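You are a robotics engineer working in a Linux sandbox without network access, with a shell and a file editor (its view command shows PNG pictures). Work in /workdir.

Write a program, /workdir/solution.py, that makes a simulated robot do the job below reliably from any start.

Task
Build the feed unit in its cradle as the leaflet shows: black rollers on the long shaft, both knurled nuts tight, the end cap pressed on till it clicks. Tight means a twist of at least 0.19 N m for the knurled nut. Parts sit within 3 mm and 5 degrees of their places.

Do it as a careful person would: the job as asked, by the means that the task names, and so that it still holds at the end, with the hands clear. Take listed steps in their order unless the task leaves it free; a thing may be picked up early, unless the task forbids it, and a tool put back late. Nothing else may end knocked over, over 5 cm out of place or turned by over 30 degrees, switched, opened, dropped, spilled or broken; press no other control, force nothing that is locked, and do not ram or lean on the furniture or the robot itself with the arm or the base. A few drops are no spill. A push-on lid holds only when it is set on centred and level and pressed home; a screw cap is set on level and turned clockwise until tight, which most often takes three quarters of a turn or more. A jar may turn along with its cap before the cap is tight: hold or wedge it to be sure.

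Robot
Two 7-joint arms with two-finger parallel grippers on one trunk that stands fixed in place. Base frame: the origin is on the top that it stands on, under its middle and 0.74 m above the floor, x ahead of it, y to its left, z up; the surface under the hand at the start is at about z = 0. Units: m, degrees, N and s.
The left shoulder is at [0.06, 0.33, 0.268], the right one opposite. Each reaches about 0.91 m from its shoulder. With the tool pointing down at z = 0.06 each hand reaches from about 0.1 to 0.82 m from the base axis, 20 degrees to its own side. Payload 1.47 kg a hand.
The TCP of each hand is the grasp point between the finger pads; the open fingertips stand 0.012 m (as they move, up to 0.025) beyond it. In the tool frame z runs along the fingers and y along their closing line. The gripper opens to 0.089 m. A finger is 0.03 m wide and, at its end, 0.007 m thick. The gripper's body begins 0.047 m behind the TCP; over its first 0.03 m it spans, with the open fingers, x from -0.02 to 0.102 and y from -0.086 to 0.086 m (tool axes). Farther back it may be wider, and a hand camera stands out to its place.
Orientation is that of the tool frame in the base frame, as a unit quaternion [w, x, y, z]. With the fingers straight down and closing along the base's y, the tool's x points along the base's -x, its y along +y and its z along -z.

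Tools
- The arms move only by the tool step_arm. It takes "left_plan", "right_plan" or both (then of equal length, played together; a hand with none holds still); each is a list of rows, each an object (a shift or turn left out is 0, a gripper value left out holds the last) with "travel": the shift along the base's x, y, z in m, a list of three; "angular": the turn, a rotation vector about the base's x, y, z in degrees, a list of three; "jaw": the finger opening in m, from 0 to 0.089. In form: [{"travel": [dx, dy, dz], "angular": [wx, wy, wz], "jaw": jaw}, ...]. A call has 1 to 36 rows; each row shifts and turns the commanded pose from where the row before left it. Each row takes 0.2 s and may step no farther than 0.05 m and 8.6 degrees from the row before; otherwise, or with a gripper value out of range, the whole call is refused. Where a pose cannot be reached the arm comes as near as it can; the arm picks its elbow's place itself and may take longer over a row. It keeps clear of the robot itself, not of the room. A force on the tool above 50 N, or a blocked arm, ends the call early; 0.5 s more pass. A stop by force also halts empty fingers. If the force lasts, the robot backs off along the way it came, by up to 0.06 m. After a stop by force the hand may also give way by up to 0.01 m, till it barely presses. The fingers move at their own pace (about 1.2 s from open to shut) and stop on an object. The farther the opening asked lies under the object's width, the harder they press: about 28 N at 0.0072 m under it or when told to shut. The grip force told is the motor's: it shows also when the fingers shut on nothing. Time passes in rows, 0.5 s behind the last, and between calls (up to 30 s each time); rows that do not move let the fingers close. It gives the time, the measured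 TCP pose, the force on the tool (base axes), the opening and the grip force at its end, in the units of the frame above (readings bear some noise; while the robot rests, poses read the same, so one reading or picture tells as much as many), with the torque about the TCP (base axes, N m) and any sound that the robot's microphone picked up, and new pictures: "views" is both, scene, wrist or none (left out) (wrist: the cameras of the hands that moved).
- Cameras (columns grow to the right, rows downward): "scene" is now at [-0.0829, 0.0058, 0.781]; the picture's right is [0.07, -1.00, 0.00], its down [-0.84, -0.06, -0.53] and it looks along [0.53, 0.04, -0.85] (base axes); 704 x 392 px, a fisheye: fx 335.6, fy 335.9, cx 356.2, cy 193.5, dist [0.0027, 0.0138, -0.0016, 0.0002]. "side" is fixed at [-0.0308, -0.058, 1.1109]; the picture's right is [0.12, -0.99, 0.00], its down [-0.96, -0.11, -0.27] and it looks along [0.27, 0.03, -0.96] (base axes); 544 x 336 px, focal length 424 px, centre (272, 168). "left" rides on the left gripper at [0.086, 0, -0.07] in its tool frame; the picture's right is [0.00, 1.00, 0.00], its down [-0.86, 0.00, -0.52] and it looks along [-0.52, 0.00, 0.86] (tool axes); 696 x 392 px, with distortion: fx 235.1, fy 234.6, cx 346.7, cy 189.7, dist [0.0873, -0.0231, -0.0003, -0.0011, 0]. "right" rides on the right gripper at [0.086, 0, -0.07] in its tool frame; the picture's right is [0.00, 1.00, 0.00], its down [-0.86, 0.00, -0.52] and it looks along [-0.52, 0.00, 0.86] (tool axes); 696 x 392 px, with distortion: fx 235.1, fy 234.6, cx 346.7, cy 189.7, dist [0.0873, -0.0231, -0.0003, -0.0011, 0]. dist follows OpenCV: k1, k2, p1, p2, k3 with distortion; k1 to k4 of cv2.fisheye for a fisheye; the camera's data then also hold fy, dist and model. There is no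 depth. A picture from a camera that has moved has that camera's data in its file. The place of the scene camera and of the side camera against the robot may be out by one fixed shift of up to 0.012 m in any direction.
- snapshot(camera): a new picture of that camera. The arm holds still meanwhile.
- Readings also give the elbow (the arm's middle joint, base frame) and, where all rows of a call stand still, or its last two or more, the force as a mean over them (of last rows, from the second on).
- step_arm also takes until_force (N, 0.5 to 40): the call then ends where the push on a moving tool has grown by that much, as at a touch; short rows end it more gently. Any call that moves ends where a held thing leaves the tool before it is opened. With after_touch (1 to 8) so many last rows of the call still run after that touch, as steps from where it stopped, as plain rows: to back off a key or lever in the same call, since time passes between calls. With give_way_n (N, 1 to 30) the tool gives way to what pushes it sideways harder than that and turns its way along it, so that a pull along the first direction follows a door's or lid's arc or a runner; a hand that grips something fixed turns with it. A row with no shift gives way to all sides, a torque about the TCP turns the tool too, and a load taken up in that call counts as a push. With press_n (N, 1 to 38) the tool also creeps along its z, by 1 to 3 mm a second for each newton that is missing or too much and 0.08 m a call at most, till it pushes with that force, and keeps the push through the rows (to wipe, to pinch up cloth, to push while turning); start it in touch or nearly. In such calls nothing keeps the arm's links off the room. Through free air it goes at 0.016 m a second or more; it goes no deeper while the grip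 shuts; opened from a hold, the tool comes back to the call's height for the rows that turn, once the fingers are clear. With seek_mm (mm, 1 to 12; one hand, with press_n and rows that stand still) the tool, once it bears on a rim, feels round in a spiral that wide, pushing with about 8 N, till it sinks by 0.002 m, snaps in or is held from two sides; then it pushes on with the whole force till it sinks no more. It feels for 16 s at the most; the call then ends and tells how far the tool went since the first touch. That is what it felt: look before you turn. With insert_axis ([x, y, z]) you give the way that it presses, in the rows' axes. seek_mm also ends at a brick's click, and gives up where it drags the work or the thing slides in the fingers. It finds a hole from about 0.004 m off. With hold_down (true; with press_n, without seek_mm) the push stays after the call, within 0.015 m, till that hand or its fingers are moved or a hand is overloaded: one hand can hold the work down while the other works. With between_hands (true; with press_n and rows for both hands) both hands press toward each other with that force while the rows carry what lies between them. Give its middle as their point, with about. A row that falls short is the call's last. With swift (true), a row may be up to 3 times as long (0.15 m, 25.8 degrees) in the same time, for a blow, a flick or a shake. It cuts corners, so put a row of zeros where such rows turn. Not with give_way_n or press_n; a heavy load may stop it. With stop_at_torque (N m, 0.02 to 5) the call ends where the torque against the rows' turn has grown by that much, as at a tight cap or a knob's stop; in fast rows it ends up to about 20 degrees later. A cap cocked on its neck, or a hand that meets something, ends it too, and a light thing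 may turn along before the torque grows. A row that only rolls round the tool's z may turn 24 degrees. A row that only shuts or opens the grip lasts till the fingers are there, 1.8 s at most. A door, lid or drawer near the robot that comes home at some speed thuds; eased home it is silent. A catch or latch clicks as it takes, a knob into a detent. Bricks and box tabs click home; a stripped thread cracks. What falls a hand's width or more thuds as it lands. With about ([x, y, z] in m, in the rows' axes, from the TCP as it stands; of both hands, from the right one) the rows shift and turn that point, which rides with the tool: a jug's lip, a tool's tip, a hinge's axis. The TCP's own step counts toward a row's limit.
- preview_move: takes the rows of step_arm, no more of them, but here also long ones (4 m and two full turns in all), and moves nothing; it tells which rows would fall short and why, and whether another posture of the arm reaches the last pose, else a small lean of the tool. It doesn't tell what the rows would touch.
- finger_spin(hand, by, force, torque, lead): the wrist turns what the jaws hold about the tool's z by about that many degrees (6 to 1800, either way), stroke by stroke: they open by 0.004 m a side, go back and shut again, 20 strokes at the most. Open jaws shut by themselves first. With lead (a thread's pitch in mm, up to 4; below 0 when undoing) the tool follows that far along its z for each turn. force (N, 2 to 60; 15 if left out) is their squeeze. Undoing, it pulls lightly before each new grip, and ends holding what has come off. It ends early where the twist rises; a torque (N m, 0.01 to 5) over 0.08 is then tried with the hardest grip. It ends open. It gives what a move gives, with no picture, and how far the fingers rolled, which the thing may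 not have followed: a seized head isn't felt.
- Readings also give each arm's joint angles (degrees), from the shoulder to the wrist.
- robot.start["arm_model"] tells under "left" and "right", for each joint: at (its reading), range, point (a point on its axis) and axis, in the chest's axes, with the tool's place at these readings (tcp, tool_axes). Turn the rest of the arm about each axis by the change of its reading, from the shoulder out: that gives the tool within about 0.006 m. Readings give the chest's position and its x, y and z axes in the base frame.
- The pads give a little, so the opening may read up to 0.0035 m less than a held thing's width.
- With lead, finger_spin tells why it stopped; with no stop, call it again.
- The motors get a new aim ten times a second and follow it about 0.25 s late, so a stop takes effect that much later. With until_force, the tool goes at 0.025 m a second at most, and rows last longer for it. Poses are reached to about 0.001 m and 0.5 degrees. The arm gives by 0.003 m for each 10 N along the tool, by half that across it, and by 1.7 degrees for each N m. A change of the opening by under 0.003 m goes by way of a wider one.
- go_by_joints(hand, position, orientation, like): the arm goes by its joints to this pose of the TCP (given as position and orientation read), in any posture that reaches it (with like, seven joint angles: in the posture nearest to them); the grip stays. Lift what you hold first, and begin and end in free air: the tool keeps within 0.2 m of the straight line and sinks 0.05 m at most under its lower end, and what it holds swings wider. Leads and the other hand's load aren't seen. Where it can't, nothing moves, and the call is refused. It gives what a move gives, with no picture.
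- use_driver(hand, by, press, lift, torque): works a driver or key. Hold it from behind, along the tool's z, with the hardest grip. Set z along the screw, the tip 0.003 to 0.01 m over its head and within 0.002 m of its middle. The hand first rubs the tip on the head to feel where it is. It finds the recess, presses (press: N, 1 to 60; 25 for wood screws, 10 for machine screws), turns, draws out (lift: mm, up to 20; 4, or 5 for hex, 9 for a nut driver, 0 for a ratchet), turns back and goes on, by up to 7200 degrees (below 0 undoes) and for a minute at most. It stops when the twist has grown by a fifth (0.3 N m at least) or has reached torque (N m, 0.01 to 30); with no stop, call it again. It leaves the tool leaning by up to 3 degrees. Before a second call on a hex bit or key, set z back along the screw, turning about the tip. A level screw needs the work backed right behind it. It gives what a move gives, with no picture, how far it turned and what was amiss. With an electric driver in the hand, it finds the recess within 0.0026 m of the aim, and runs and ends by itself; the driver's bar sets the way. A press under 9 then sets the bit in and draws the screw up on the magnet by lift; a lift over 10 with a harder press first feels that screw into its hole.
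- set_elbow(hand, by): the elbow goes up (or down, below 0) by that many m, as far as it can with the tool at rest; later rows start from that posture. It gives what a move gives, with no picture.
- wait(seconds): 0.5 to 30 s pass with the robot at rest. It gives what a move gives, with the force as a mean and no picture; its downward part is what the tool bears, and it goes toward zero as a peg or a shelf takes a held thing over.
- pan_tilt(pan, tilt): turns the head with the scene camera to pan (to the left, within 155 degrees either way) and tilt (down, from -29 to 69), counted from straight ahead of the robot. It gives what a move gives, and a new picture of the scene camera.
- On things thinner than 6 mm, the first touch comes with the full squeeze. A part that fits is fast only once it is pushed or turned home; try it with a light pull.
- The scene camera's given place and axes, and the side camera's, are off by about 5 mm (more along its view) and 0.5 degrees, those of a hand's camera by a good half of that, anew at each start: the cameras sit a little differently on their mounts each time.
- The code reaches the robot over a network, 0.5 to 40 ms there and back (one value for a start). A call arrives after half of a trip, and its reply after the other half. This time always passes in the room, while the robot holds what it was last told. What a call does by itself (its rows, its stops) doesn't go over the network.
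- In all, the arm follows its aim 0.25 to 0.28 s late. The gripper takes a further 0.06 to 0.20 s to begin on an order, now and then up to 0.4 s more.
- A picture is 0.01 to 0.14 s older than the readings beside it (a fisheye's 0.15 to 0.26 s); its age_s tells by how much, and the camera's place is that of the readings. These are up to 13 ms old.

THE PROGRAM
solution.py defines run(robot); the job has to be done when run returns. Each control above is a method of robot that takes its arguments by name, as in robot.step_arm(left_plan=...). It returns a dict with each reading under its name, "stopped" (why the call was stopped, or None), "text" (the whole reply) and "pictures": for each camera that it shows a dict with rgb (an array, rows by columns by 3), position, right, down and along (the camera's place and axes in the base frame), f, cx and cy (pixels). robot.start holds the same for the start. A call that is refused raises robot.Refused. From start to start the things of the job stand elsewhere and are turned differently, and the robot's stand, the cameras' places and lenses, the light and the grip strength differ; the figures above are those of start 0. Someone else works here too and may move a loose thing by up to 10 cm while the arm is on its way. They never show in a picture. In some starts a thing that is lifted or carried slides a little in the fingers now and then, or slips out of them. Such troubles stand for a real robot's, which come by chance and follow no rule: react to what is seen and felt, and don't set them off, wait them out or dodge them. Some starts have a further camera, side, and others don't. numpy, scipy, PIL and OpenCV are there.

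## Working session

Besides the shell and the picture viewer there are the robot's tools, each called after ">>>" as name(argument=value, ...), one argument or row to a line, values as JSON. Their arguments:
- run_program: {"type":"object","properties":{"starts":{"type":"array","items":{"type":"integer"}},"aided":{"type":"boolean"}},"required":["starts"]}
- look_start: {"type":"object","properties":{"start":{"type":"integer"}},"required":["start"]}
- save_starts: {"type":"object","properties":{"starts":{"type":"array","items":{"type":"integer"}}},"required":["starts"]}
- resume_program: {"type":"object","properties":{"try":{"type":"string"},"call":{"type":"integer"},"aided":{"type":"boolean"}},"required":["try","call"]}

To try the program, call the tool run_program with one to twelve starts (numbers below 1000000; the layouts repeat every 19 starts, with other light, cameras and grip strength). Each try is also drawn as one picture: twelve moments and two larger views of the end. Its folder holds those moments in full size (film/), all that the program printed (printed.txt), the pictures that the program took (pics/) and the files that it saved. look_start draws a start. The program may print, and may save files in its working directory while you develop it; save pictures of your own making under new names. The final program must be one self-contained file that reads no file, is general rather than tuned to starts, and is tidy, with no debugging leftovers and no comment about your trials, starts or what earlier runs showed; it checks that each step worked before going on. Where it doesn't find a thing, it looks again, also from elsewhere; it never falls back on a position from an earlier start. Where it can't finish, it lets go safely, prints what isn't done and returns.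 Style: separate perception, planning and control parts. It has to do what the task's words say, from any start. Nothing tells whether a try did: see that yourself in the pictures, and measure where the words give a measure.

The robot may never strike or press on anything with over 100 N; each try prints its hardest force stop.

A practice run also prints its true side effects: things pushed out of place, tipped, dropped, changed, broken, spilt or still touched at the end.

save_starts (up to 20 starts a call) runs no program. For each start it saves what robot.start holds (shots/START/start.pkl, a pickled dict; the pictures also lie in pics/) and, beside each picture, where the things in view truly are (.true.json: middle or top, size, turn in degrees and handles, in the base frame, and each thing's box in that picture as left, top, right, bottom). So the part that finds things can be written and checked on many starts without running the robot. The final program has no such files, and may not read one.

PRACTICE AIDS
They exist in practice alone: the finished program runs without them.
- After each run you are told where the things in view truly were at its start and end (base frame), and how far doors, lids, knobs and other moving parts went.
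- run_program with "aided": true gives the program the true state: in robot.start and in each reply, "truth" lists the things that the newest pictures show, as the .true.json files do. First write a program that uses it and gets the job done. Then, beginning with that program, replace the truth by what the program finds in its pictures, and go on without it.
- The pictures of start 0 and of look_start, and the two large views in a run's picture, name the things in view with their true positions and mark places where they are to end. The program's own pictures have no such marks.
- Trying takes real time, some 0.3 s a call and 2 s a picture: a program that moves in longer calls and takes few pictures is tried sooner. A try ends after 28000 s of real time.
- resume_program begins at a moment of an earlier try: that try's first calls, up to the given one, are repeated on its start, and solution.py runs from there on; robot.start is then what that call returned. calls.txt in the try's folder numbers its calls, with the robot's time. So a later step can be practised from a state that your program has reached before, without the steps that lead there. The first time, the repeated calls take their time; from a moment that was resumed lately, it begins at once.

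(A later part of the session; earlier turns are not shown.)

```bash
cd /workdir/dev; cat src/c_plan.py
```

```text
# ======================================================================================================================
# Planning
# ======================================================================================================================

Pose = namedtuple("Pose", "place axes")

FINGERS_DOWN = np.diag([-1.0, 1.0, -1.0])
CAMERA_PLACE, CAMERA_AXES = np.array([0.086, 0, -0.07]), np.array([[0, 1, 0], [-0.86, 0, -0.52], [-0.52, 0, 0.86]]).T
WIDE_OPEN = 0.089
HAND_LENGTH = 0.247
TRAVEL_HEIGHT = 0.21
NEAREST = 0.25
ROLL_RANGE = (28, 332)
WRIST_RANGE = (0.155, 0.62)
ROW_TRAVEL, ROW_TURN = 0.048, 8.4
ARM_FEET = [(0.06, 0.33), (0.06, -0.33)]


def tool_axes(yaw, tilt=0.0):
    """Fingers down with the camera looking along yaw; a tilt swings the fingertips that way too."""
    return turn_z(yaw) @ turn_y(-tilt) @ FINGERS_DOWN


def leaning(direction, upright=UP):
    """The shortest rotation from upright to direction, as a rotation vector."""
    return unit(np.cross(upright, direction)) * np.arccos(np.clip(upright @ direction, -1, 1))


def yaw_and_lean(axes):
    lean = leaning(axes[:, 2], -UP)
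    return heading(-Rotation.from_rotvec(-lean).apply(axes[:, 0])), lean


def roll_of(pose, shoulder):
    """The tool's yaw counted from the arm's own direction, which is what the last joint limits."""
    return (yaw_and_lean(pose.axes)[0] - heading(pose.place - shoulder)) % 360


def flange_and_wrist(pose, shoulder):
    """Where the hand joins the arm, and the middle of the wrist, which stands off the tool's axis."""
    flange = pose.place - HAND_LENGTH * pose.axes[:, 2]
    outward = at_height(flange - shoulder, 0)
    return flange, flange - 0.076 * unit(outward - (outward @ pose.axes[:, 2]) * pose.axes[:, 2])


def in_reach(pose, shoulder):
    """Whether the arm gets there with its elbow up, neither folded nor stretched, clear of the mast and the other arm."""
    flange, wrist = flange_and_wrist(pose, shoulder)
    outward = at_height(flange - shoulder, 0)
    by_mast = shoulder + outward * np.clip(-shoulder @ outward / (outward @ outward), 0, 1)
    return (apart(wrist, shoulder) > WRIST_RANGE[0] and np.linalg.norm(wrist - shoulder) < WRIST_RANGE[1]
            and wrist[2] > 0.08 and apart(by_mast, (0, 0)) > 0.11
            and min(apart(point, shoulder * [1, -1, 1]) for point in (flange, (flange + pose.place) / 2)) > 0.23
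            and ROLL_RANGE[0] <= roll_of(pose, shoulder) <= ROLL_RANGE[1])


def raised(pose, height):
    """The pose lifted to at least this height. Next to an arm's foot it is also drawn back along the fingers."""
    rise = max(height - pose.place[2], 0)
    back = np.clip(2 * (0.13 - min(apart(pose.place, foot) for foot in ARM_FEET)), 0, rise)
    return Pose(at_height(pose.place - back * pose.axes[:, 2], pose.place[2] + rise), pose.axes)


def can_drop_to(pose, shoulder):
    return in_reach(pose, shoulder) and in_reach(raised(pose, TRAVEL_HEIGHT), shoulder)


def shifted(pose, travel):
    return Pose(pose.place + travel, pose.axes)


def spun(pose, centre, angles):
    """The pose turned by each of the angles about the upright line through centre."""
    return [Pose(centre + turn @ (pose.place - centre), turn @ pose.axes) for turn in map(turn_z, angles)]


def in_tool(thing, pose):
    """A thing's pose in the frame of the tool."""
    return Thing(thing.kind, (thing.place - pose.place) @ pose.axes, pose.axes.T @ thing.axes, thing.score)


def from_tool(held, pose):
    """A held thing's pose in the base frame."""
    return Thing(held.kind, pose.place + pose.axes @ held.place, pose.axes @ held.axes, held.score)


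def holding_pose(held, place, axes):
    """The tool's pose with these axes that has the held part's underside at place."""
    return Pose(place - axes @ held.place, axes)


def swing(start, start_roll, end, shoulder, longest=ROW_TRAVEL):
    """Poses from start to end, one a row, that keep off the arm's own foot and within the last joint's range."""
    def measures(pose, roll):
        out = flange_and_wrist(pose, shoulder)[0] - shoulder
        return np.r_[heading(out), np.hypot(*out[:2]), out[:2], pose.place[2], heading(pose.place - shoulder) + roll,
                     yaw_and_lean(pose.axes)[1]]

    def between(share):
        azimuth, radius, x, y, height, yaw, *lean = first + share * (last - first)
        flange = shoulder + turn_z(azimuth)[:, 0] * max(np.hypot(x, y), min(radius, NEAREST))
        axes = Rotation.from_rotvec(lean).as_matrix() @ tool_axes(yaw)
        return Pose(at_height(flange + HAND_LENGTH * axes[:, 2], height), axes)

    first, last = measures(start, start_roll), measures(end, roll_of(end, shoulder))
    for count in itertools.count(1):
        poses = [between(share) for share in np.linspace(0, 1, count + 1)]
        if len(rows_through(poses, longest)) == count:
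            return poses[1:]


def rows_through(poses, longest=ROW_TRAVEL):
    """The rows of step_arm that lead straight from each pose to the next."""
    rows = []
    for start, end in zip(poses, poses[1:]):
        travel, turn = end.place - start.place, Rotation.from_matrix(end.axes @ start.axes.T).as_rotvec(degrees=True)
        count = 1 + int(max(np.linalg.norm(travel) / longest, np.linalg.norm(turn) / ROW_TURN))
        rows += [{"travel": (travel / count).tolist(), "angular": (turn / count).tolist()} for _ in range(count)]
    return rows


def fingertip(jaw):
    """How far the fingertips stand beyond the TCP; the fingers swing on links."""
    return np.sqrt(0.055 ** 2 - (jaw / 2 - 0.009) ** 2) - 0.030


def finger_drop(axes, jaw):
    """How far the fingers' lowest corner lies below the TCP."""
    return 15 * MM * abs(axes[2, 0]) - fingertip(jaw) * axes[2, 2]


@functools.lru_cache(maxsize=None)
def hand_points(jaw):
    """Points on the undersides of the fingers, knuckles, body and camera, in the tool frame."""
    def patch(xs, ys, z):
        grid = np.meshgrid(*(np.linspace(a, b, 2 + int((b - a) / 7)) for a, b in (xs, ys)), z)
        return np.stack(grid, -1).reshape(-1, 3)

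    half, tip = jaw / 2 / MM, fingertip(jaw) / MM
    one_side = [patch((-15, 15), (half, half + 7), tip), patch((-15, 15), (half, half + 12), tip - 20),
                patch((-13, 13), (half, half + 28), tip - 44), patch((-10, 10), (half, min(0.85 * half + 54, 86)), -33),
                patch((-20, 27), (0, 52), -42), patch((-38, 38), (0, 52), (-75, -105)),
                patch((-46, 46), (0, 46), (-140, -170, -200)), patch((72, 108), (0, 14), (-62, -93)),
                patch((42, 72), (0, 8), -93), patch((-56, -32), (0, 15), (-78, -115))]
    return np.concatenate([points * [1, side, 1] for points in one_side for side in (1, -1)]) * MM


def arm_points(pose, jaw, shoulder):
    """Points on the undersides of the hand and the wrist, in the base frame."""
    return np.concatenate([pose.place + hand_points(jaw) @ pose.axes.T]
                          + [joint + circle(0.05, -0.045, 24)[0] for joint in flange_and_wrist(pose, shoulder)])


def columns(thing):
    """A thing as upright columns that stand on the bench: rows of x, y, top and radius."""
    def grid(along, across, height, radius):
        ticks = (np.linspace(-half, half, 2 + int(half / radius * 1.5)) for half in (along - radius, across - radius))
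        return [(*thing.point(a, b, height), radius) for a, b in itertools.product(*ticks)]

    kind = thing.kind
    if kind is None:
        return [(*thing.point(LEAFLET_LEAN * z + 0.01, across, z + 0.005), 0.012)
                for z in np.linspace(0, LEAFLET_HEIGHT, 18)
                for across in np.linspace(-1, 1, 30) * (LEAFLET_WIDTH / 2 - 0.008)]
    if isinstance(kind, Slab):
        return (grid(kind.length / 2, kind.width / 2, kind.height, 5 * MM)
                + [(*thing.point(*top), radius) for *top, radius in kind.posts])
    lying = np.hypot(*thing.axes[:2, 2])
    return [(*(thing.point(up=z) + lying * radius * UP), radius)
            for radius, low, high in kind.steps for z in np.linspace(low, high, 2 + int(lying * (high - low) / radius))]


class Obstacles:
    """What the hand has to keep clear of, as maps of heights. Of a thing that is to be taken, only the posts count."""

    ROBOT = [(*foot, 0.5, 0.066) for foot in ARM_FEET] + [(0.005, 0, 0.11, 0.068), (0, 0, 0.8, 0.03)]
    CORNER, CELLS = np.array([-0.3, -1.1]), np.array([1400, 2200])
    MARGINS = tuple(np.array([16, 11, 7, 4, 2, 1]) * MM)

    def __init__(self, things, taken=None):
        self.columns = self.ROBOT + [column for thing in things if thing is not taken for column in columns(thing)]
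        if taken and taken.kind is FRAME:
            self.columns += columns(taken)[-len(FRAME.posts):]
        self.maps = {}

    def heights(self, points, margin):
        """The height of the highest obstacle within margin of each of the points."""
        if margin not in self.maps:
            self.maps[margin] = np.zeros(self.CELLS[::-1], np.float32)
            for *centre, top, radius in sorted(self.columns, key=lambda column: column[2]):
                cell = np.round((centre - self.CORNER) / MM).astype(int).tolist()
                cv2.circle(self.maps[margin], cell, round((radius + margin) / MM), float(top), -1)
        cells = np.clip(np.round((points[:, :2] - self.CORNER) / MM).astype(int), 0, self.CELLS - 1)
        return self.maps[margin][cells[:, 1], cells[:, 0]]

    def overlap(self, points, margin):
        """How far the points would have to rise to clear all that is within margin of them."""
        return np.max(self.heights(points, margin) - points[:, 2])

    def clearance(self, points):
        """About how far the points can shift sideways before they meet something."""
        return next((margin for margin in self.MARGINS if self.overlap(points, margin) < 0), 0.0)


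def resting_heights(things, kind):
    """A function that tells, for middles of a fallen part, how high above the bench it could have come to rest.

    The height is below zero where that room is taken by one of the things.
    """
    props = np.array([column for thing in things if thing.kind for column in columns(thing)])
    reach = kind.size / 2

    def floors(middles):
        spots, which = np.unique(np.round(middles[:, :2] / 0.005) * 0.005, axis=0, return_inverse=True)
        near = props[np.linalg.norm(props[:, :2] - spots.mean(axis=0), axis=1) < 0.1 + reach]
        under = np.hypot(spots[:, :1] - near[:, 0], spots[:, 1:] - near[:, 1]) < near[:, 3] + reach
        heights = np.max(under * near[:, 2], axis=1, initial=0)[which.ravel()]
        for thing in things:
            x, y, z = np.abs((middles - (thing.middle if thing.kind else thing.point(0.1))) @ thing.axes).T
            if thing.kind is None:
                heights[(x < 0.1) & (y < LEAFLET_WIDTH / 2)] = -1
            elif isinstance(thing.kind, Slab):
                heights[(x < thing.kind.length / 2) & (y < thing.kind.width / 2) & (z < thing.kind.height / 2)] = -1
            else:
                heights[(np.hypot(x, y) < thing.kind.radius + 3 * MM) & (z < thing.kind.height / 2 + 2 * MM)] = -1
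        return heights

    return floors


def underside(thing):
    """Points that cover a thing's footprint, at its lowest height."""
    return np.array([at_height(column, thing.extent()[0]) for column in columns(thing)])


def low_path(poses, held, jaw, shoulder, obstacles):
    """The poses, at heights that carry a held part in one arch a little above all that is in the way."""
    heights = []
    for pose in poses:
        points = np.concatenate([arm_points(pose, jaw, shoulder), underside(from_tool(held, pose))])
        tops = np.clip(obstacles.heights(points, 25 * MM), 10 * MM, 0.2)
        heights.append(pose.place[2] + np.max(tops + 16 * MM - points[:, 2]))
    heights = [max(heights[max(index - 1, 0):index + 2]) for index in range(len(poses))]
    heights = np.minimum(np.maximum.accumulate(heights), np.maximum.accumulate(heights[::-1])[::-1])
    return [Pose(at_height(pose.place, height), pose.axes) for pose, height in zip(poses, heights)]


# The fingertips' height over the underside of a part that is held for fitting. Where the fingertips are lower than
# LOWEST_BY_SHAFT, the long shaft meets the palm: parts that sit lower on a shaft slide the rest of the way.
HOLD_HEIGHTS = {BUSH: 10.8 * MM, NUT: 3 * MM, LONG_SHAFT: 90 * MM, SHORT_SHAFT: 85 * MM}
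DEEPEST_HOLD, FINGER_ROOM, LOWEST_BY_SHAFT = 2.2 * MM, 8 * MM, 73 * MM
TILTS = -75, -58, -45, -30, -20, -10, 0, 8, 15, 24, 32

Grasp = namedtuple("Grasp", "cost pose width")
Plan = namedtuple("Plan", "cost arm thing width start goal fits")


def like_turns(thing):
    """The turns about the upright that leave a thing as it is."""
    if isinstance(thing.kind, Slab):
        return [0, 180]
    return range(0, 360, 10) if abs(wrap(thing.lean, 180)) < 10 else [0]


def grasp_at(point, yaw, tilt, offset, lowest, width):
    """The tool's pose with the fingers' lowest corner at that height and point between them, offset along their width."""
    axes = tool_axes(yaw, tilt)
    place = point - offset * axes[:, 0]
    return Pose(place + axes[:, 2] * (lowest + finger_drop(axes, width) - place[2]) / axes[2, 2], axes)


def fitting_grasps(thing):
    """The ways to take a thing such that it can go straight into the unit."""
    kind = thing.kind
    if isinstance(kind, Slab) or kind.slender and thing.lean > 45:
        return list(all_grasps(thing))
    width = 2 * kind.steps[-1, 0]
    lowest = thing.place[2] + HOLD_HEIGHTS.get(kind, DEEPEST_HOLD)
    return [Grasp(0, grasp_at(thing.place, 0, 0, 0, lowest, width), width)] * (thing.lean < 1)


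def all_grasps(thing):
    """The ways to take a thing, however it lies. Those cost more that lean, are off centre or take in little of it."""
    kind, lowest, way = thing.kind, thing.extent()[0] + DEEPEST_HOLD, heading(thing.axes[:, 2])
    if isinstance(kind, Slab):
        for tilt, offset in itertools.product(TILTS[3:], np.arange(-46, 47, 2) * MM):
            yield Grasp(abs(tilt) / 20 + abs(offset) / 0.04,
                        grasp_at(thing.middle, thing.yaw, tilt, offset, lowest, kind.width), kind.width)
        return
    widest = kind.steps[kind.steps[:, 0] == kind.radius]
    contacts = np.array([thing.point(up=z) for z in np.arange(widest[0, 1] + MM / 2, widest[-1, 2], MM)])
    point, width = thing.point(up=68 * MM) if kind.slender else contacts.mean(axis=0), 2 * kind.radius
    yaws = [way] if len(like_turns(thing)) > 1 else [way, way + 180]
    for yaw, tilt, offset in itertools.product(yaws, TILTS[1:], np.arange(-9, 10, 3) * MM):
        pose = grasp_at(point, yaw, tilt, offset, lowest - kind.slender * MM, width)
        x, _, z = ((contacts - pose.place) @ pose.axes).T
        bite = np.clip(np.minimum(15 * MM - abs(x), fingertip(width) - z) / (3 * MM), 0, 1).sum()
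        if bite > 3:
            yield Grasp(abs(tilt) / 150 + abs(offset) / 0.1 + 5 / bite, pose, width)
    if not kind.slender and abs(thing.lean - 90) < 25:
        for yaw, tilt in itertools.product([way - 90, way + 90], TILTS[3:]):
            width = kind.height + 2 * kind.radius * abs(thing.axes[2, 2])
            yield Grasp(1 + abs(tilt) / 50, grasp_at(thing.middle, yaw, tilt, 0, lowest, width), width)


def set_downs(held, width):
    """The ways to put a held part down at the origin, as (cost, pose, whether it ends upright)."""
    for tilt in TILTS[1:]:
        axes = tool_axes(0, tilt)
        part = from_tool(held, Pose(np.zeros(3), axes))
        lean = abs(wrap(part.lean, 180)) if part.kind.reversible else part.lean
        bottom = min(part.extent()[0], -finger_drop(axes, width))
        upright = lean < 0.65 * part.kind.tips_at
        cost = (lean / part.kind.tips_at if upright else 3 + max(lean, 80) / 10) + (part.extent()[0] - bottom) / 0.012
        yield cost, Pose(-at_height(part.middle, bottom), axes), upright


def release_height(step):
    """The height of a part's underside at which the fingers let go of it."""
    lowest = LOWEST_BY_SHAFT - DEEPEST_HOLD
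    return max(step.seat, lowest) if step.entry > lowest else step.seat


# Where a hand goes to look: ahead, to its own side and up (in m), and its yaw to its own side. The first list counts
# from the robot's base, the others from the cradle.
CRADLE_STATIONS = [(0.38, 0.17, 0.33, 180), (0.42, 0.4, 0.33, 180), (0.3, 0.25, 0.3, -90), (0.5, 0.15, 0.3, 180)]
NEAR_STATIONS = [(0.13, 0.3, 0.25, -90), (0, 0.3, 0.25, -90), (0, 0.2, 0.25, 180), (-0.07, 0.05, 0.25, 90),
                 (0.13, 0.1, 0.25, 90)]
FAR_STATIONS = [(0.05, 0.33, 0.3, 90), (0.2, 0.33, 0.33, 150), (-0.06, 0.34, 0.28, 180), (0.02, 0.08, 0.24, 180),
                (-0.12, 0.04, 0.24, -130), (-0.04, 0.14, 0.3, -70)]


def station(origin, offset, shoulder):
    """A pose to look from, given as an offset for either arm and brought within that arm's range."""
    side = np.sign(shoulder[1])
    out = origin + np.multiply(offset[:3], [1, side, 1]) - at_height(shoulder, 0)
    azimuth, roll = heading(out), (side * offset[3] - heading(out)) % 360
    place = shoulder + turn_z(azimuth)[:, 0] * np.clip(np.hypot(*out[:2]), NEAREST, 0.55)
    return Pose(at_height(place, out[2]), tool_axes(azimuth + np.clip(roll, ROLL_RANGE[0] + 5, ROLL_RANGE[1] - 5)))


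def close_stations(point, shoulder, obstacles):
    """Up to three poses from which a hand's camera sees point closely from different sides."""
    options = []
    for roll, tilt, distance, aside in itertools.product(range(30, 331, 15), (0, 20, -25), (0.16, 0.19, 0.23, 0.28, 0.34),
                                                         ((0, 0), (0, -0.5), (0.5, -0.2), (-0.5, -0.2))):
        axes = tool_axes(heading(point - shoulder) + roll, tilt)
        sight = axes @ unit(CAMERA_AXES @ [*aside, 1])
        options.append((distance + abs(tilt) / 500 + 0.1 * np.hypot(*aside) + abs(wrap(roll - 60, 120)) / 6000,
                        sight, Pose(point - distance * sight - axes @ CAMERA_PLACE, axes)))
    options.sort(key=lambda option: option[0])
    sights, stations = [], []
    for least_angle, (_, sight, pose) in itertools.product((42, 20), options):
        if (len(stations) < 3 and all(sight @ other < np.cos(np.radians(least_angle)) for other in sights)
                and pose.place[2] > point[2] + 0.055 and sight[2] < -0.55 and can_drop_to(pose, shoulder)
                and obstacles.overlap(arm_points(pose, WIDE_OPEN, shoulder), 16 * MM) < -0.015):
            sights.append(sight)
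            stations.append(pose)
    return sorted(stations, key=lambda pose: roll_of(pose, shoulder))


def seat_stations(seat, shoulder, roll):
    """Poses above a place in the unit from which the camera looks across the cradle, the nearest to roll first."""
    poses = [Pose(at_height(seat.place, 0.19), tool_axes(seat.yaw + turn)) for turn in (70, 110, -70, -110)]
    return sorted((pose for pose in poses if in_reach(pose, shoulder)), key=lambda pose: abs(roll_of(pose, shoulder) - roll))


class Planner:
    """Chooses the arm, the grasp and the goal for moving one thing, among the others that stand on the bench."""

    def __init__(self, thing, things, cradle, arms):
        self.thing, self.cradle, self.arms = thing, cradle, arms
        self.obstacles = Obstacles(things, thing)

    def cost_of(self, pose, jaw, arm):
        """What it costs to come down to this pose from above: more where room is tight, infinite where there is none."""
        if not can_drop_to(pose, arm.shoulder):
            return np.inf
        room = self.obstacles.clearance(arm_points(pose, jaw, arm.shoulder))
        failures = sum(apart(pose.place, failed.place) < 0.01 and np.trace(pose.axes.T @ failed.axes) > 2.8
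                       for failed in arm.failed_poses)
        return 3 * MM / room + failures if room else np.inf

    def costed(self, poses, jaw, arm):
        """The poses that the arm can take, as (cost, roll, pose)."""
        costs = [self.cost_of(pose, jaw, arm) for pose in poses]
        return [(cost, roll_of(pose, arm.shoulder), pose) for cost, pose in zip(costs, poses) if cost < np.inf]

    def starts(self, grasp, arm):
        poses = spun(grasp.pose, self.thing.middle, like_turns(self.thing))
        return [(cost + grasp.cost + 0.15 * arm.parked + abs(roll - arm.roll) / 3600, roll, pose)
                for cost, roll, pose in self.costed(poses, grasp.width + FINGER_ROOM, arm)]

    def joined_up(self, arm, grasp, starts, goals, fits):
        return [Plan(start_cost + goal_cost + abs(goal_roll - start_roll) / 1800, arm, self.thing, grasp.width, start, goal, fits)
                for start_cost, start_roll, start in starts for goal_cost, goal_roll, goal in goals]

    def fitters(self):
        return [arm for arm in self.arms if 0.23 < apart(self.cradle.place, arm.shoulder) < 0.62]

    def is_handy(self):
        """Whether an arm that reaches the cradle can take the thing for fitting, with room to spare."""
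        return any(cost < 1.2 for grasp in fitting_grasps(self.thing) for arm in self.fitters()
                   for cost, _, _ in self.starts(grasp, arm))

    def plans_to_fit(self, step):
        """Plans that take the thing straight to its place in the unit."""
        place, plans = self.cradle.point(step.along, 0, release_height(step)), []
        for grasp, arm in itertools.product(fitting_grasps(self.thing), self.arms):
            starts = self.starts(grasp, arm)
            if starts:
                held, axes = in_tool(self.thing, grasp.pose), tool_axes(self.cradle.yaw)
                axes = Rotation.from_rotvec(-leaning(axes @ held.axes[:, 2])).as_matrix() @ axes
                goals = spun(Pose(place - axes @ held.place, axes), place, like_turns(Thing(step.kind, place)))
                plans += self.joined_up(arm, grasp, starts, self.costed(goals, grasp.width + FINGER_ROOM, arm), True)
        return plans

    def free_spots(self):
        """The roomiest spots near the cradle that an arm can fetch a part from."""
        spots = np.array([spot for spot in self.cradle.place + lattice([-0.2, -0.3, 0], [0.16, 0.3, 0], 0.02)
                          if spot[0] > 0.14 and all(apart(spot, arm.shoulder) > 0.26 for arm in self.arms)
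                          and any(apart(spot, arm.shoulder) < 0.6 for arm in self.fitters())])
        room = sum((self.obstacles.heights(spots, margin) <= most).astype(float)
                   for margin, most in ((0.03, 0), (0.045, 0), (0.06, 0), (0.08, 0.03), (0.12, 0.03)))
        kept = []
        for spot in spots[np.argsort(np.linalg.norm(spots - self.thing.place, axis=1) - 0.12 * room)]:
            if all(apart(spot, other) > 0.05 for other in kept):
                kept.append(spot)
        return kept[:30]

    def plans_to_set_aside(self):
        """Plans that put the thing on a free spot, upright or else as near to upright as the hand can turn it."""
        options = []
        for grasp in all_grasps(self.thing):
            ways = sorted(set_downs(in_tool(self.thing, grasp.pose), grasp.width), key=lambda way: way[0])
            options += [(grasp.cost + cost, grasp, pose, upright) for cost, pose, upright in ways[:1]]
        spots, plans = self.free_spots(), []
        for cost, grasp, pose, upright in sorted(options, key=lambda option: option[0]):
            if plans and cost + 1 > min(plan.cost for plan in plans):
                break
            for arm in self.arms:
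                starts = self.starts(grasp._replace(cost=cost), arm)
                if starts:
                    plans += self.joined_up(arm, grasp, starts, self.resting_poses(arm, grasp, pose, upright, spots), False)
        return plans

    def resting_poses(self, arm, grasp, pose, upright, spots):
        """The first few poses at the spots that leave room to put the part down and to take it again."""
        held, jaw, goals = in_tool(self.thing, grasp.pose), grasp.width + 3 * FINGER_ROOM, []
        for rank, spot in enumerate(spots):
            for cost, roll, goal in self.costed(spun(shifted(pose, spot + MM * UP), spot, range(0, 360, 20)), jaw, arm):
                again = grasp_at(spot, yaw_and_lean(goal.axes)[0], 0 if upright else TILTS[-1], 0, DEEPEST_HOLD, jaw)
                cost += 0.03 * rank + (0 if upright else min(self.cost_of(again, jaw, arm), 1.5))
                if not self.obstacles.heights(underside(from_tool(held, goal)), 0.03).any():
                    goals.append((cost, roll, goal))
            if len(goals) > 25:
                break
        return goals
```

```bash
cd /workdir/dev; cat src/d_act.py
```

```text
# ======================================================================================================================
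# Control
# ======================================================================================================================

GUARDED_BELOW = 0.15
LIGHT_FORCE, GUARD_FORCE, CAP_FORCE = 2.8, 6, 18
SLOW_ROW, CARRYING_ROW = 1.1 * MM, 26 * MM
FEELING_OFFSETS = np.concatenate([circle(radius * MM, count=count)[0] for radius, count in ((0, 2), (1.2, 5), (2.6, 8))])


class Trouble(Exception):
    """A step did not work."""


class Defeat(Exception):
    """The work cannot go on."""


class Arm:
    """One arm with its gripper and camera. held is the part between its fingers, in the tool frame."""

    def __init__(self, robot, name):
        self.robot, self.name, self.reply = robot, name, robot.start
        self.shoulder = np.add(robot.start["chest position"], robot.start["arm_model"][name]["point"][0])
        self.side = np.sign(self.shoulder[1])
        self.mount = np.zeros(6)
        self.parked = False
        self.held, self.held_width = None, 0.0
        self.failed_poses, self.sounds = [], ""

    def read(self, reading):
        return np.array(self.reply[f"{self.name}_{reading}"], float)

    @property
    def pose(self):
        return Pose(self.read("position"), Rotation.from_quat(np.roll(self.read("orientation"), -1)).as_matrix())

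    @property
    def width(self):
        return float(self.read("gripper_width"))

    @property
    def roll(self):
        by_joint = 180 + self.side * self.read("joint angles")[6]
        return by_joint + wrap(roll_of(self.pose, self.shoulder) - by_joint)

    @property
    def twisted(self):
        """Whether the elbow has swung far round or the wrist has flipped over."""
        joints = self.read("joint angles")
        return max(abs(joints[2]), abs(joints[4])) > 100 or joints[5] < 0

    @property
    def load(self):
        return from_tool(self.held, self.pose)

    def play(self, rows_from_here, **options):
        """Plays the rows that the function gives, and watches the grip. Gives why they ended early, or None."""
        self.parked = False
        for _ in range(3):
            rows, stopped = rows_from_here(), None
            while rows and not stopped:
                self.reply, rows = self.robot.step_arm(**{f"{self.name}_plan": rows[:36]}, **options), rows[36:]
                self.sounds += str(self.reply.get("heard", ""))
                stopped = self.reply["stopped"] or ("out of reach" if "out of reach" in self.reply["text"] else None)
            if self.held and self.width < self.held_width - 4 * MM:
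                kind, self.held = self.held.kind, None
                raise Trouble(f"the {kind.name} slipped out of the fingers")
            if "left the tool" not in str(stopped):
                break
        return stopped

    def move(self, goal, longest=ROW_TRAVEL, **options):
        return self.play(lambda: rows_through([self.pose, goal], longest), **options)

    def set_jaw(self, jaw):
        self.play(lambda: [{"jaw": min(max(jaw, 0), WIDE_OPEN)}])

    def arrive(self, goal, stopped):
        pose = self.pose
        if np.linalg.norm(pose.place - goal.place) > (3 if stopped else 15) * MM or np.trace(pose.axes.T @ goal.axes) < 2.997:
            self.failed_poses.append(goal)
            raise Trouble(f"the {self.name} hand did not get to {np.round(goal.place, 3)} ({stopped})")

    def travel(self, goal, height=TRAVEL_HEIGHT, jaw=WIDE_OPEN):
        """Takes the empty hand up to at least this height, across while the jaw is set, and down to goal."""
        def rows():
            start = raised(self.pose, height)
            across = rows_through([start, *swing(start, self.roll, raised(goal, height), self.shoulder), goal])
            across[0]["jaw"] = jaw
            return rows_through([self.pose, start]) + across

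        self.arrive(goal, self.play(rows))

    def carry(self, goal, obstacles):
        """Takes the held part gently to goal or above it, no higher than the things on the way call for."""
        def rows():
            start = self.pose
            path = low_path([start, *swing(start, self.roll, goal, self.shoulder, CARRYING_ROW)],
                            self.held, round(self.held_width, 3), self.shoulder, obstacles)
            return rows_through([start, *path, raised(goal, path[-1].place[2])], CARRYING_ROW)

        stopped = self.play(rows)
        self.arrive(raised(goal, self.pose.place[2]), stopped)

    def descend(self, goal):
        self.arrive(goal, self.move(goal, until_force=GUARD_FORCE))

    def settle(self, goal, within=0.4 * MM):
        """Corrects for the joints' friction until the held part's underside, or else the TCP, is where goal has it."""
        point = self.held.place if self.held else np.zeros(3)
        for _ in range(6):
            pose = self.pose
            error = goal.place - pose.place + (goal.axes - pose.axes) @ point
            if np.hypot(*error[:2]) < within and abs(error[2]) < within + 0.3 * MM:
                break
            self.move(shifted(pose, 0.8 * error))

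    def feel_down(self, depth, force=LIGHT_FORCE):
        """Goes slowly down by depth or until something bears the hand. Tells whether something did."""
        return bool(self.move(shifted(self.pose, -depth * UP), SLOW_ROW, until_force=force))

    def stir(self):
        """Leads the held part once round a small circle while pressing it lightly down."""
        pose, ring = self.pose, circle(0.8 * MM, count=8)[0]
        rows = rows_through([pose, *(shifted(pose, point) for point in ring), pose])
        self.play(lambda: rows, press_n=LIGHT_FORCE, insert_axis=[0, 0, -1])

    def grip(self, thing, width):
        """Shuts the fingers on a thing, which centres it between them and squares a flat part to them."""
        self.set_jaw(0)
        if abs(self.width - width + 0.5 * MM) > (2.5 if thing.lean < 1 else 8) * MM or self.width < 5 * MM:
            self.failed_poses.append(self.pose)
            self.set_jaw(max(width, self.width) + FINGER_ROOM)
            raise Trouble(f"the fingers did not shut properly on the {thing.kind.name}")
        self.held, self.held_width = in_tool(thing, self.pose), self.width
        self.held.place[1] -= self.held.point(up=thing.kind.height / 2 * (thing.lean > 1))[1]

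    def let_go(self):
        self.held = None
        self.set_jaw(self.held_width + FINGER_ROOM)

    def park(self):
        """Takes the empty hand out to its own side, with the elbow up; by the joints where rows do not get it there."""
        if self.parked:
            return
        azimuth = 85 * self.side
        goal = Pose(at_height(self.shoulder + 0.35 * turn_z(azimuth)[:, 0], 0.35), tool_axes(azimuth + 180))
        with contextlib.suppress(Trouble):
            self.travel(goal, 0.26)
        if self.twisted or apart(self.pose.place, goal.place) > 0.05:
            self.move(raised(self.pose, goal.place[2]))
            if self.pose.place[2] < 0.2:
                raise Trouble(f"the {self.name} hand cannot rise")
            self.reply = self.robot.go_by_joints(
                hand=self.name, position=goal.place.tolist(), like=[-85, -15, 0, 115, 0, 80, 0],
                orientation=np.roll(Rotation.from_matrix(goal.axes).as_quat(), 1).tolist())
        self.parked = True

    def look(self):
        self.reply = self.robot.wait(seconds=0.5)
        return View(self.robot.snapshot(camera=self.name)["pictures"][self.name], self.mount)


class Scout:
    """Takes the hand cameras round to find things. One arm works at a time while the other waits at the side."""

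    def __init__(self, arms):
        self.arms, self.bench, self.origin, self.first_views = arms, None, np.zeros(3), []

    def use(self, arm):
        for other in sorted(self.arms, key=lambda other: other is arm):
            if other is not arm or arm.twisted:
                other.park()
        return arm

    def look_from(self, arm, poses):
        """The views from those of the poses that the arm gets to."""
        views = []
        for pose in poses:
            if can_drop_to(pose, arm.shoulder):
                with contextlib.suppress(Trouble):
                    self.use(arm).travel(pose)
                    views.append(arm.look())
        return views

    def sweep(self, arm, offsets):
        return self.look_from(arm, [station(self.origin, offset, arm.shoulder) for offset in offsets])

    def find_cradle(self):
        for offset, arm in itertools.product(CRADLE_STATIONS, self.arms):
            for view in self.sweep(arm, [offset]):
                for cradle in find_slabs([view], CRADLE, (0.35, 0.1 * arm.side), (0.2, 0.45)):
                    return cradle
        raise Trouble("the cradle is not to be seen")

    def survey(self):
        """Finds the cradle, calibrates both cameras on it and lists what stands round it."""
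        cradle, estimates = self.find_cradle(), []
        self.origin = cradle.place
        for arm in self.arms:
            facing = heading(cradle.place - arm.shoulder) + 180
            views = self.sweep(arm, NEAR_STATIONS)
            close = self.look_from(arm, [Pose(cradle.point(up=0.18), tool_axes(facing + arm.side * turn))
                                         for turn in (-135, -45, 45, 135)])
            sightings = [(view, 0, seeming) for view in views + close if view.overlooks(cradle.place)
                         for seeming in find_slabs([view], CRADLE, cradle.place, 0.05)[:1]]
            if sightings:
                arm.mount, refined = calibrate(sightings, [sightings[0][2]], arm.mount)
                estimates += refined * (1 + 2 * len(close))
            for view in views + close:
                view.remount(arm.mount)
            self.first_views += views + close
        if not estimates:
            raise Trouble("the cradle does not show clearly")
        yaw = cradle.yaw + np.mean([wrap(estimate.yaw - cradle.yaw, 180) for estimate in estimates])
        self.bench = Bench(Thing(CRADLE, np.mean([estimate.place for estimate in estimates], axis=0), turn_z(yaw)))
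        for part in self.bench.update(self.first_views):
            if self.bench.lacks(part.kind):
                self.bench.loose.append(part)
            elif part.kind in SMALL_PARTS and apart(part.place, cradle.place) > 0.36:
                self.bench.fixtures.append(part)
        if self.bench.lacking:
            self.look_again(FAR_STATIONS)
        return self.bench

    def look_again(self, offsets):
        """Brings the list of the parts that stand upright up to date. Gives the views."""
        views = [view for arm in sorted(self.arms, key=lambda arm: arm.parked) for view in self.sweep(arm, offsets)]
        for view in views:
            view.earlier = next((old for old in self.first_views if np.linalg.norm(old.eye - view.eye) < 4 * MM), None)
        for part in self.bench.update(views):
            self.admit(part)
        return views

    def search(self):
        """Looks over the bench again, and from other places if need be, for the parts that are lacking, any way up."""
        bench = self.bench
        for offsets in (NEAR_STATIONS, FAR_STATIONS):
            views = self.look_again(offsets) if bench.lacking else []
            for kind in (kind for kind in bench.lacking if isinstance(kind, Round)):
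                for guess in find_tumbled(kind, views, self.origin, bench.SPREAD, resting_heights(bench.things, kind))[:4]:
                    self.admit(guess)

    def sees_in_unit(self, arm, part):
        """Whether a part shows at this place in the unit. A doubtful view is followed by others."""
        scores = []
        for pose in seat_stations(part, arm.shoulder, arm.roll):
            scores += [seen_at_seat(part, view).score for view in self.look_from(arm, [pose])]
            if scores and np.mean(scores) > 0.38:
                break
        return bool(scores) and np.mean(scores) > 0.3

    def admit(self, guess):
        """Lists a part as found if its kind is lacking. A turned part on the bench has to stand a close look first."""
        bench, kind = self.bench, guess.kind
        if not bench.lacks(kind):
            return
        if isinstance(kind, Slab) or kind.slender and guess.lean < 1:
            bench.loose.append(guess)
            return
        obstacles = Obstacles(bench.things)
        stations, arm = max(((close_stations(guess.middle, arm.shoulder, obstacles), arm) for arm in self.arms),
                            key=lambda pair: sum(0.4 - pose.place[2] for pose in pair[0]) - 0.05 * pair[1].parked)
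        if len(stations) > 1:
            part = at_rest(examine(guess, self.look_from(arm, stations), resting_heights(bench.things, kind)))
            if part.score > 0.19:
                bench.loose.append(part)


class Builder:
    """Does the leaflet's steps in their order."""

    def __init__(self, robot):
        self.robot = robot
        self.arms = [Arm(robot, "right"), Arm(robot, "left")]
        self.scout, self.bench = Scout(self.arms), None
        self.handy = {}

    def build(self):
        self.bench = self.scout.survey()
        for step in STEPS:
            self.do(step)
            self.bench.built.append(self.bench.in_place(step))
            print(f"Fitted: {step.kind.name}")

    def do(self, step):
        """Moves parts until the step's part is home, and takes up the work again where a move goes wrong."""
        patience, unsure = 10, self.bench.lacks(step.kind)
        while patience > 0:
            plan = None
            try:
                if unsure:
                    self.scout.search()
                if self.found_in_place(step):
                    return
                plan, patience, unsure = self.next_plan(step), patience - 0.2, False
                self.take(plan)
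                if plan.fits:
                    return self.fit(plan, step, wary=patience > 7.5)
                self.put_down(plan.arm, plan.goal, 0)
                unsure = self.bench.lacks(plan.thing.kind)
            except (Trouble, self.robot.Refused) as trouble:
                print(f"At the {step.kind.name}: {trouble}")
                patience, unsure = patience - (1 if plan else 4), True
                if plan:
                    self.recover(plan, step)
        raise Defeat(f"the {step.kind.name} could not be fitted")

    def recover(self, plan, step):
        """Returns a part that is still held to where it came from; one that got lost over the unit may have dropped in."""
        arm, seat = plan.arm, self.bench.in_place(step)
        if arm.held:
            with contextlib.suppress(Trouble, self.robot.Refused):
                self.put_down(arm, plan.start, plan.thing.place[2])
            if arm.held:
                arm.let_go()
        elif plan.fits and self.bench.lacks(step.kind) and apart(arm.pose.place, seat.place) < 0.06:
            seat.place[2] += UNFASTENED_LIFT.get(step.kind, 0)
            if self.scout.sees_in_unit(arm, seat):
                self.bench.loose.append(seat)

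    def found_in_place(self, step):
        """Whether a part that needs no fastening has turned up in its place; it then no longer counts as loose."""
        seat = self.bench.in_place(step)
        for part in self.bench.loose:
            if (part.kind is step.kind and part.kind not in UNFASTENED_LIFT and part.lean < 1
                    and np.linalg.norm(part.place - seat.place) < 3 * MM):
                self.bench.loose.remove(part)
                return True
        return False

    def planner(self, part, things=None):
        return Planner(part, things or self.bench.things, self.bench.cradle, self.arms)

    def is_awkward(self, part):
        """Whether a small part has fallen over, or stands where it could not be taken for fitting when its turn comes."""
        if part not in self.handy:
            turn = max(index for index, step in enumerate(STEPS) if step.kind is part.kind)
            by_then = self.bench.fixtures + [self.bench.in_place(step) for step in STEPS[:turn]]
            self.handy[part] = part.kind not in SMALL_PARTS or part.place[2] < MM and self.planner(part, by_then).is_handy()
        return not self.handy[part]

    def next_plan(self, step):
        """The best plan to fit a part of the step's kind, or to make one ready. Awkward parts are dealt with first."""
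        due = [part for part in self.bench.loose if part.kind is step.kind]
        for parts in [[part] for part in self.bench.loose if self.is_awkward(part)] + [due]:
            planners = [self.planner(part) for part in parts]
            plans = ([plan for planner in planners if planner.thing in due for plan in planner.plans_to_fit(step)]
                     or [plan for planner in planners for plan in planner.plans_to_set_aside()])
            if plans:
                return min(plans, key=lambda plan: plan.cost)
        raise Trouble("no hand can take it where it is" if due else "it is nowhere to be seen")

    def take(self, plan):
        arm, part = self.scout.use(plan.arm), plan.thing
        held, jaw, flat = in_tool(part, plan.start), plan.width + FINGER_ROOM, isinstance(part.kind, Slab)
        hover = part.extent()[1] + 12 * MM + finger_drop(plan.start.axes, jaw)

        def grasp(seen, height=0.0):
            if seen.score < 0.17:
                self.bench.loose.remove(plan.thing)
                raise Trouble(f"the {part.kind.name} is no longer where it was")
            return raised(holding_pose(held, seen.place, seen.axes @ held.axes.T), height)

        if flat:
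            arm.travel(raised(plan.start, TRAVEL_HEIGHT))
            part = fit_on_table(part, [arm.look()])
        arm.travel(grasp(part, max(hover, GUARDED_BELOW)), jaw=jaw)
        if abs(arm.width - jaw) > MM:
            arm.set_jaw(jaw)
        arm.descend(grasp(part, hover))
        part = seen_close(part, arm.look())
        arm.settle(grasp(part, hover), 1.2 * MM)
        arm.descend(grasp(part))
        arm.settle(grasp(part), 0.6 * MM)
        self.bench.loose.remove(plan.thing)
        arm.grip(part, plan.width)

    def put_down(self, arm, goal, floor):
        """Puts the held part down on something at the height floor, and notes how it has come to lie."""
        arm.carry(goal, Obstacles(self.bench.things))
        above = raised(goal, goal.place[2] + (24 if arm.held.kind.slender else 8) * MM)
        arm.descend(above)
        arm.settle(above, (0.5 if arm.held.kind.slender else 2) * MM)
        arm.move(shifted(goal, -2 * MM * UP), SLOW_ROW, until_force=LIGHT_FORCE)
        part = from_tool(arm.held, Pose(arm.pose.place, goal.axes))
        arm.let_go()
        if part.lean < 1 and part.place[2] < floor + 5 * MM:
            self.bench.loose.append(Thing(part.kind, at_height(part.place, floor), part.axes, part.score))
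        else:
            self.scout.admit(part)

    def fit(self, plan, step, wary):
        arm, seat = plan.arm, self.bench.in_place(step)

        def over_seat(height):
            return holding_pose(arm.held, at_height(seat.place, height), plan.goal.axes)

        arm.carry(over_seat(step.entry + 30 * MM), Obstacles(self.bench.things))
        seen = seen_close(arm.load, arm.look(), 6 * MM)
        if wary and seen.score > 0.27 and apart(seen.place, arm.load.place) > 3.2 * MM:
            raise Trouble("it has slid in the fingers")
        arm.descend(over_seat(step.entry + 7 * MM))
        arm.settle(over_seat(step.entry + 4 * MM))
        {NUT: self.screw_on, CAP: self.press_on}.get(step.kind, self.slide_in)(arm, step, over_seat)
        if step.kind not in UNFASTENED_LIFT and not self.scout.sees_in_unit(arm, seat):
            raise Trouble("it does not show in its place")

    @staticmethod
    def work_down(arm, goal, past):
        """Lowers the held part gently towards goal, and feels for the way in for as long as it is caught above past."""
        offsets = list(FEELING_OFFSETS)
        while arm.feel_down(arm.pose.place[2] - goal.place[2]) and arm.load.place[2] > past:
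            caught = arm.pose.place[2]
            arm.stir()
            if arm.pose.place[2] > caught - 0.8 * MM:
                if not offsets:
                    raise Trouble("it does not go in")
                arm.settle(Pose(at_height(goal.place + offsets.pop(0), caught + 2 * MM), goal.axes), 0.5 * MM)

    def slide_in(self, arm, step, over_seat):
        release = release_height(step)
        goal = over_seat(release - 1.5 * MM * (release == step.seat))
        self.work_down(arm, goal, step.catch - 3.5 * MM)
        for _ in range(3):
            if arm.load.place[2] > release + 1.2 * MM:
                arm.stir()
                arm.feel_down(arm.pose.place[2] - goal.place[2], GUARD_FORCE)
        part, pose = arm.load, arm.pose
        arm.let_go()
        if release == step.seat and not step.kind.slender and abs(part.place[2] - release + 0.5 * MM) > 1.7 * MM:
            if not abs(self.felt_excess(arm, step)) < 2 * MM:
                arm.set_jaw(arm.held_width + FINGER_ROOM)
                arm.descend(pose)
                arm.grip(part, arm.held_width)
                raise Trouble("it does not sit home")

    @staticmethod
    def felt_excess(arm, step):
        """Lays the fingertips on the part that they have let go of. Gives how much too high it is, or nan if it's gone."""
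        def tips():
            return arm.pose.place[2] - finger_drop(arm.pose.axes, arm.width)

        top = step.seat + step.kind.height
        above = shifted(arm.pose, (top + 14 * MM - tips()) * UP)
        arm.move(above)
        arm.set_jaw(arm.held_width - FINGER_ROOM)
        excess = tips() - top if arm.feel_down(tips() - top + 5 * MM, GUARD_FORCE) else np.nan
        arm.move(above)
        return excess

    def screw_on(self, arm, step, over_seat):
        self.work_down(arm, over_seat(step.seat), step.entry - 1.5 * MM)
        arm.held = None
        for _ in range(5):
            arm.reply = self.robot.finger_spin(hand=arm.name, by=1080, lead=NUT_PITCH_MM, torque=NUT_TORQUE)
            tight = "twist" in str(arm.reply["stopped"])
            if tight or arm.width < arm.held_width:
                break
        excess = self.felt_excess(arm, step)
        if np.isnan(excess):
            raise Trouble("it has come off its post")
        if not tight or excess > 2 * MM:
            raise Defeat("a knurled nut does not screw down tight")

    def press_on(self, arm, step, over_seat):
        arm.sounds = ""
        self.work_down(arm, over_seat(step.seat), step.entry - 3.5 * MM)
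        arm.feel_down(arm.load.place[2] - step.seat + 9 * MM, CAP_FORCE)
        if "snap" not in arm.sounds and "click" not in arm.sounds:
            raise Trouble("it does not click")
        arm.let_go()

    def clear_hands(self):
        for arm in sorted(self.arms, key=lambda arm: arm.parked):
            try:
                arm.park()
            except (Trouble, self.robot.Refused) as trouble:
                print(f"While clearing the hands: {trouble}")


def run(robot):
    builder = Builder(robot)
    try:
        builder.build()
        print("The feed unit is built.")
    except (Trouble, Defeat, robot.Refused) as trouble:
        done = len(builder.bench.built) if builder.bench else 0
        print(f"Stopped: {trouble}. Not done: {', '.join(step.kind.name for step in STEPS[done:])}.")
    builder.clear_hands()
```

```bash
cd /workdir/dev; cat t_plan.py; echo ------; cat t_hold.py; echo -----; cat t_col.py; echo ----; cat data.py
```

```text
from sol import *
from data import *
import time,sys,types
N={k.name:k for k in [*SMALL_PARTS,FRAME,PLATE,CRADLE,HOLDER,BLOCK]}; N[None]=None
def world(s):
    T=[Thing(N[n],p,a,sc) for n,p,a,sc in pickle.load(open(f'world{s}.pkl','rb'))]
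    cr=[t for t in T if t.kind is CRADLE][0]
    T=[t for t in T if (t.kind is not HOLDER or apart(t.place,cr.place+[.07,.275,0])<.01) and t.place[1]-cr.place[1]<.39]
    H=[t for t in T if t.kind is HOLDER][0]
    T+=[Thing(LONG_SHAFT,H.place+[0,0.024,0.005]),Thing(SHORT_SHAFT,H.place+[0,-0.024,0.005])]
    if cr.axes[1,0]<0: cr.axes=turn_z(180)@cr.axes
    return T,cr
def mkarms(): return [types.SimpleNamespace(name=n,shoulder=np.array([.06,y,.268]),parked=n=='R',roll=180,failed_poses=[]) for n,y in (('R',-.33),('L',.33))]
tilt=lambda p: round(np.degrees(np.arcsin(-p.axes[2,0])))
def show(p): return f'{p.thing.kind.name[:3]}:{p.arm.name}{p.cost:.1f}'+(f'({tilt(p.start)}>{tilt(p.goal)} x{in_tool(p.thing,p.start).middle[0]*1000:.0f})' if tilt(p.start) or tilt(p.goal) or not p.fits or p.thing.kind is FRAME else '')
if __name__=='__main__':
  for s in map(int,sys.argv[1:]):
    T,cr=world(s); arms=mkarms(); loose=[t for t in T if t.kind in {st.kind for st in STEPS}]; out=[]; t0=time.time()
    unit_=[Thing(st.kind,cr.point(st.along,0,st.seat),cr.axes) for st in STEPS]
    def use(p):
        for a in arms: a.parked=a is not p.arm
        p.arm.roll=roll_of(p.goal,p.arm.shoulder); T.remove(p.thing); loose.remove(p.thing)
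    def aside(t,obst):
        P=Planner(t,obst,cr,arms).plans_to_set_aside()
        if not P: out.append(f'NOASIDE {t.kind.name}'); return
        p=min(P,key=lambda p:p.cost); use(p); n=from_tool(in_tool(t,p.start),p.goal); n=Thing(t.kind,at_height(n.middle,0),n.axes if isinstance(t.kind,Slab) else np.eye(3)); T.append(n); loose.append(n); out.append('['+show(p)+f']')
    for i,st in enumerate(STEPS):
        if i<2:
            for t in list(loose):
                if t.kind in SMALL_PARTS:
                    pl=Planner(t,[o for o in T if o not in loose]+unit_[:max(k for k,x in enumerate(STEPS) if x.kind is t.kind)],cr,arms)
                    if not pl.is_handy(): aside(t,T)
        P=[p for t in loose if t.kind is st.kind for p in Planner(t,T,cr,arms).plans_to_fit(st)]
        if not P:
            for t in [t for t in loose if t.kind is st.kind][:1]: aside(t,T)
            P=[p for t in loose if t.kind is st.kind for p in Planner(t,T,cr,arms).plans_to_fit(st)]
        if not P: out.append('NOPLAN '+st.kind.name+str(sum(t.kind is st.kind for t in loose)))
        else:
            p=min(P,key=lambda p:p.cost); use(p)
            if p.cost>1.6 or tilt(p.start) or i==0: out.append(show(p))
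        T.append(unit_[i])
    print(s,'t%.0f'%(time.time()-t0),' '.join(out),flush=True)
------
from sol import *
from data import *
import sys
for s in map(int,sys.argv[1:]):
    L=survey(s); V=[View(l[2]) for l in L]
    for vs in (V[:6],V[6:]):
        sg=[(v,0,f) for v in vs if v.overlooks(cradle_xy(s)) for f in find_slabs([v],CRADLE,cradle_xy(s),0.05)[:1]]
        m,(cr,)=calibrate(sg,[sg[0][2]],np.zeros(6))
        for v in vs: v.remount(m)
    out=[]
    for h in find_slabs(V,HOLDER,cr.place,(0.33,0.42)):
        out.append(np.array([upright_support(V,h.point(w*HOLDER_SOCKET,0,0.005),*a) for w in (1,-1) for a in ((.005,.025,.08),(.004,.108,.1265))]))
    b=Bench(cr); new=b.update(V); ex=[]
    for p in new:
        if b.lacks(p.kind): b.loose.append(p)
        else: ex.append((p.kind.name[:5],round(float(p.score),2),round(float(apart(p.place,cr.place)),2)))
    print(s,*out,'lacks',{st.kind.name for st in STEPS if b.lacks(st.kind)},'min %.2f'%min(p.score for p in b.loose),ex,flush=True)
    pickle.dump([(t.kind.name if t.kind else None,t.place,t.axes,t.score) for t in b.things if t.kind is None or not t.kind.slender],open(f'world{s}.pkl','wb'))
-----
from t_plan import world
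from sol import *
from data import *
import re,os,collections
rows=[]
for d in sorted(os.listdir('../runs')):
    if not d.startswith('015'): continue
    L=open(f'../runs/{d}/trace.txt').read(); sv=re.search(r'# (\d+) SURVEY.*',L)
    if not sv: continue
    m=[np.array(eval(x))*MM for x in re.findall(r'array\((\[.*?\])\)',sv[0])]
    cam={int(n):c for n,c in re.findall(r"(\d+) snapshot \{'camera': '(\w+)'",L)}
    V=[View(pic(d,n),m[cam[n]=='left']) for n in cam if 4<n<=int(sv[1])]
    T,cr=world(int(d.split('start')[1])%19)
    for t in T:
        if t.kind in SMALL_PARTS:
            vs=[v for v in V if v.overlooks(t.point(up=t.kind.height))]; k=t.kind; R=[]
            for v in vs:
                b=median_colour(v,t,circle(k.radius+15*MM)); f=median_colour(v,t,circle((k.radius+k.bore)/2,k.height)); h=median_colour(v,t,circle(k.bore/2.5,k.height))
                R.append((colour_fits(t,v),f.mean(),f.mean()/b.mean(),f[1]/f[0],f[2]/f[0],h.mean()/f.mean()))
            R=np.array(R); rows.append((k.name,judged(Thing(k,t.place),V).score,d[9:],len(vs),R[:,0].mean(),np.median(R[:,1:],axis=0)))
for k in SMALL_PARTS:
    r=sorted([x for x in rows if x[0]==k.name],key=lambda x:x[1]); M=np.array([x[5] for x in r])
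    print(k.name,'min',M.min(0),'max',M.max(0))
    for x in r[:3]:
        if x[1]<0.42: print('    %.2f start %s n%d ok %.2f'%x[1:5],x[5])
----
import pickle,glob,json,numpy as np
from PIL import Image
np.set_printoptions(precision=2,suppress=True,linewidth=170)
def survey(s): return pickle.load(open(glob.glob(f'/workdir/runs/00[789]_start{s+19}/log.pkl')[0],'rb'))[1:]
def log(n): return pickle.load(open(glob.glob(f'/workdir/runs/{n:03d}_start*/log.pkl')[0],'rb'))
def truth(s):
    th={}
    for f in glob.glob(f'/workdir/shots/{s}/pics/*.true.json'):
        for t in json.load(open(f))['things']: th[(t['name'],tuple(t['centre']))]=t
    return list(th.values())
def cradle_xy(s):
    t=[t for t in truth(s) if t['name']=='long drive shaft'][0]['centre']; return np.array([t[0]-0.07,t[1]-0.299,0])
def drop(s): return pickle.load(open(f'/workdir/runs/011_start{s}/drop.pkl','rb'))
def pic(d,n):
    f=glob.glob(f'/workdir/runs/{d}/pics/{n:03d}_*.png')[0]; j=json.load(open(f[:-3]+'json')); j['rgb']=np.array(Image.open(f).convert('RGB')); return j
def rec(d): return pickle.load(open(f'/workdir/runs/{d}/rec.pkl','rb'))
def view(d,n,eye=None,axes=None,earlier=None):
    import sol
    v=sol.View(pic(d,n))
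    if eye is not None: v.eye,v.axes=eye,axes
    if earlier: v.earlier=view(d,earlier)
    return v
def thing(t):
    import sol
    N={k.name:k for k in vars(sol).values() if isinstance(k,(sol.Round,sol.Slab))}; N[None]=None
    return sol.Thing(N[t[0]],*t[1:])
def draw(v,things,centre=None,size=(696,392),scale=1):
    import sol,cv2
    c=np.array([348,196.]) if centre is None else v.project(centre)
    im=cv2.resize(cv2.getRectSubPix(v.rgb.astype(np.uint8),size,tuple(map(float,c))),None,fx=scale,fy=scale,interpolation=cv2.INTER_CUBIC)
    for t,col in zip(things,[(255,255,0),(0,255,0),(255,0,255)]):
        for p in (v.project(sol.in_base(t,sol.outline(t,v))[0])-c+np.array(size)/2)*scale-0.5: cv2.circle(im,(int(round(p[0])),int(round(p[1]))),0,col,-1)
    return im
def show(tiles,cols):
    import cv2
    tiles=list(tiles)+[tiles[0]*0]*(-len(tiles)%cols)
    cv2.imwrite('/workdir/pics/m.png',np.vstack([np.hstack(tiles[i:i+cols]) for i in range(0,len(tiles),cols)])[...,::-1])
import functools
@functools.lru_cache(None)
def picmap(d):
    ns=[int(l.split()[0]) for l in open(f'/workdir/runs/{d}/trace.txt') if ' snapshot ' in l]
    fs=sorted((f for f in glob.glob(f'/workdir/runs/{d}/pics/*.png') if '/000_' not in f),key=lambda f:int(f.split('/')[-1].split('_')[0]))
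    return dict(zip(ns,fs))
def pic(d,n):
    f=picmap(d)[n]; j=json.load(open(f[:-3]+'json')); j['rgb']=np.array(Image.open(f).convert('RGB')); return j
```

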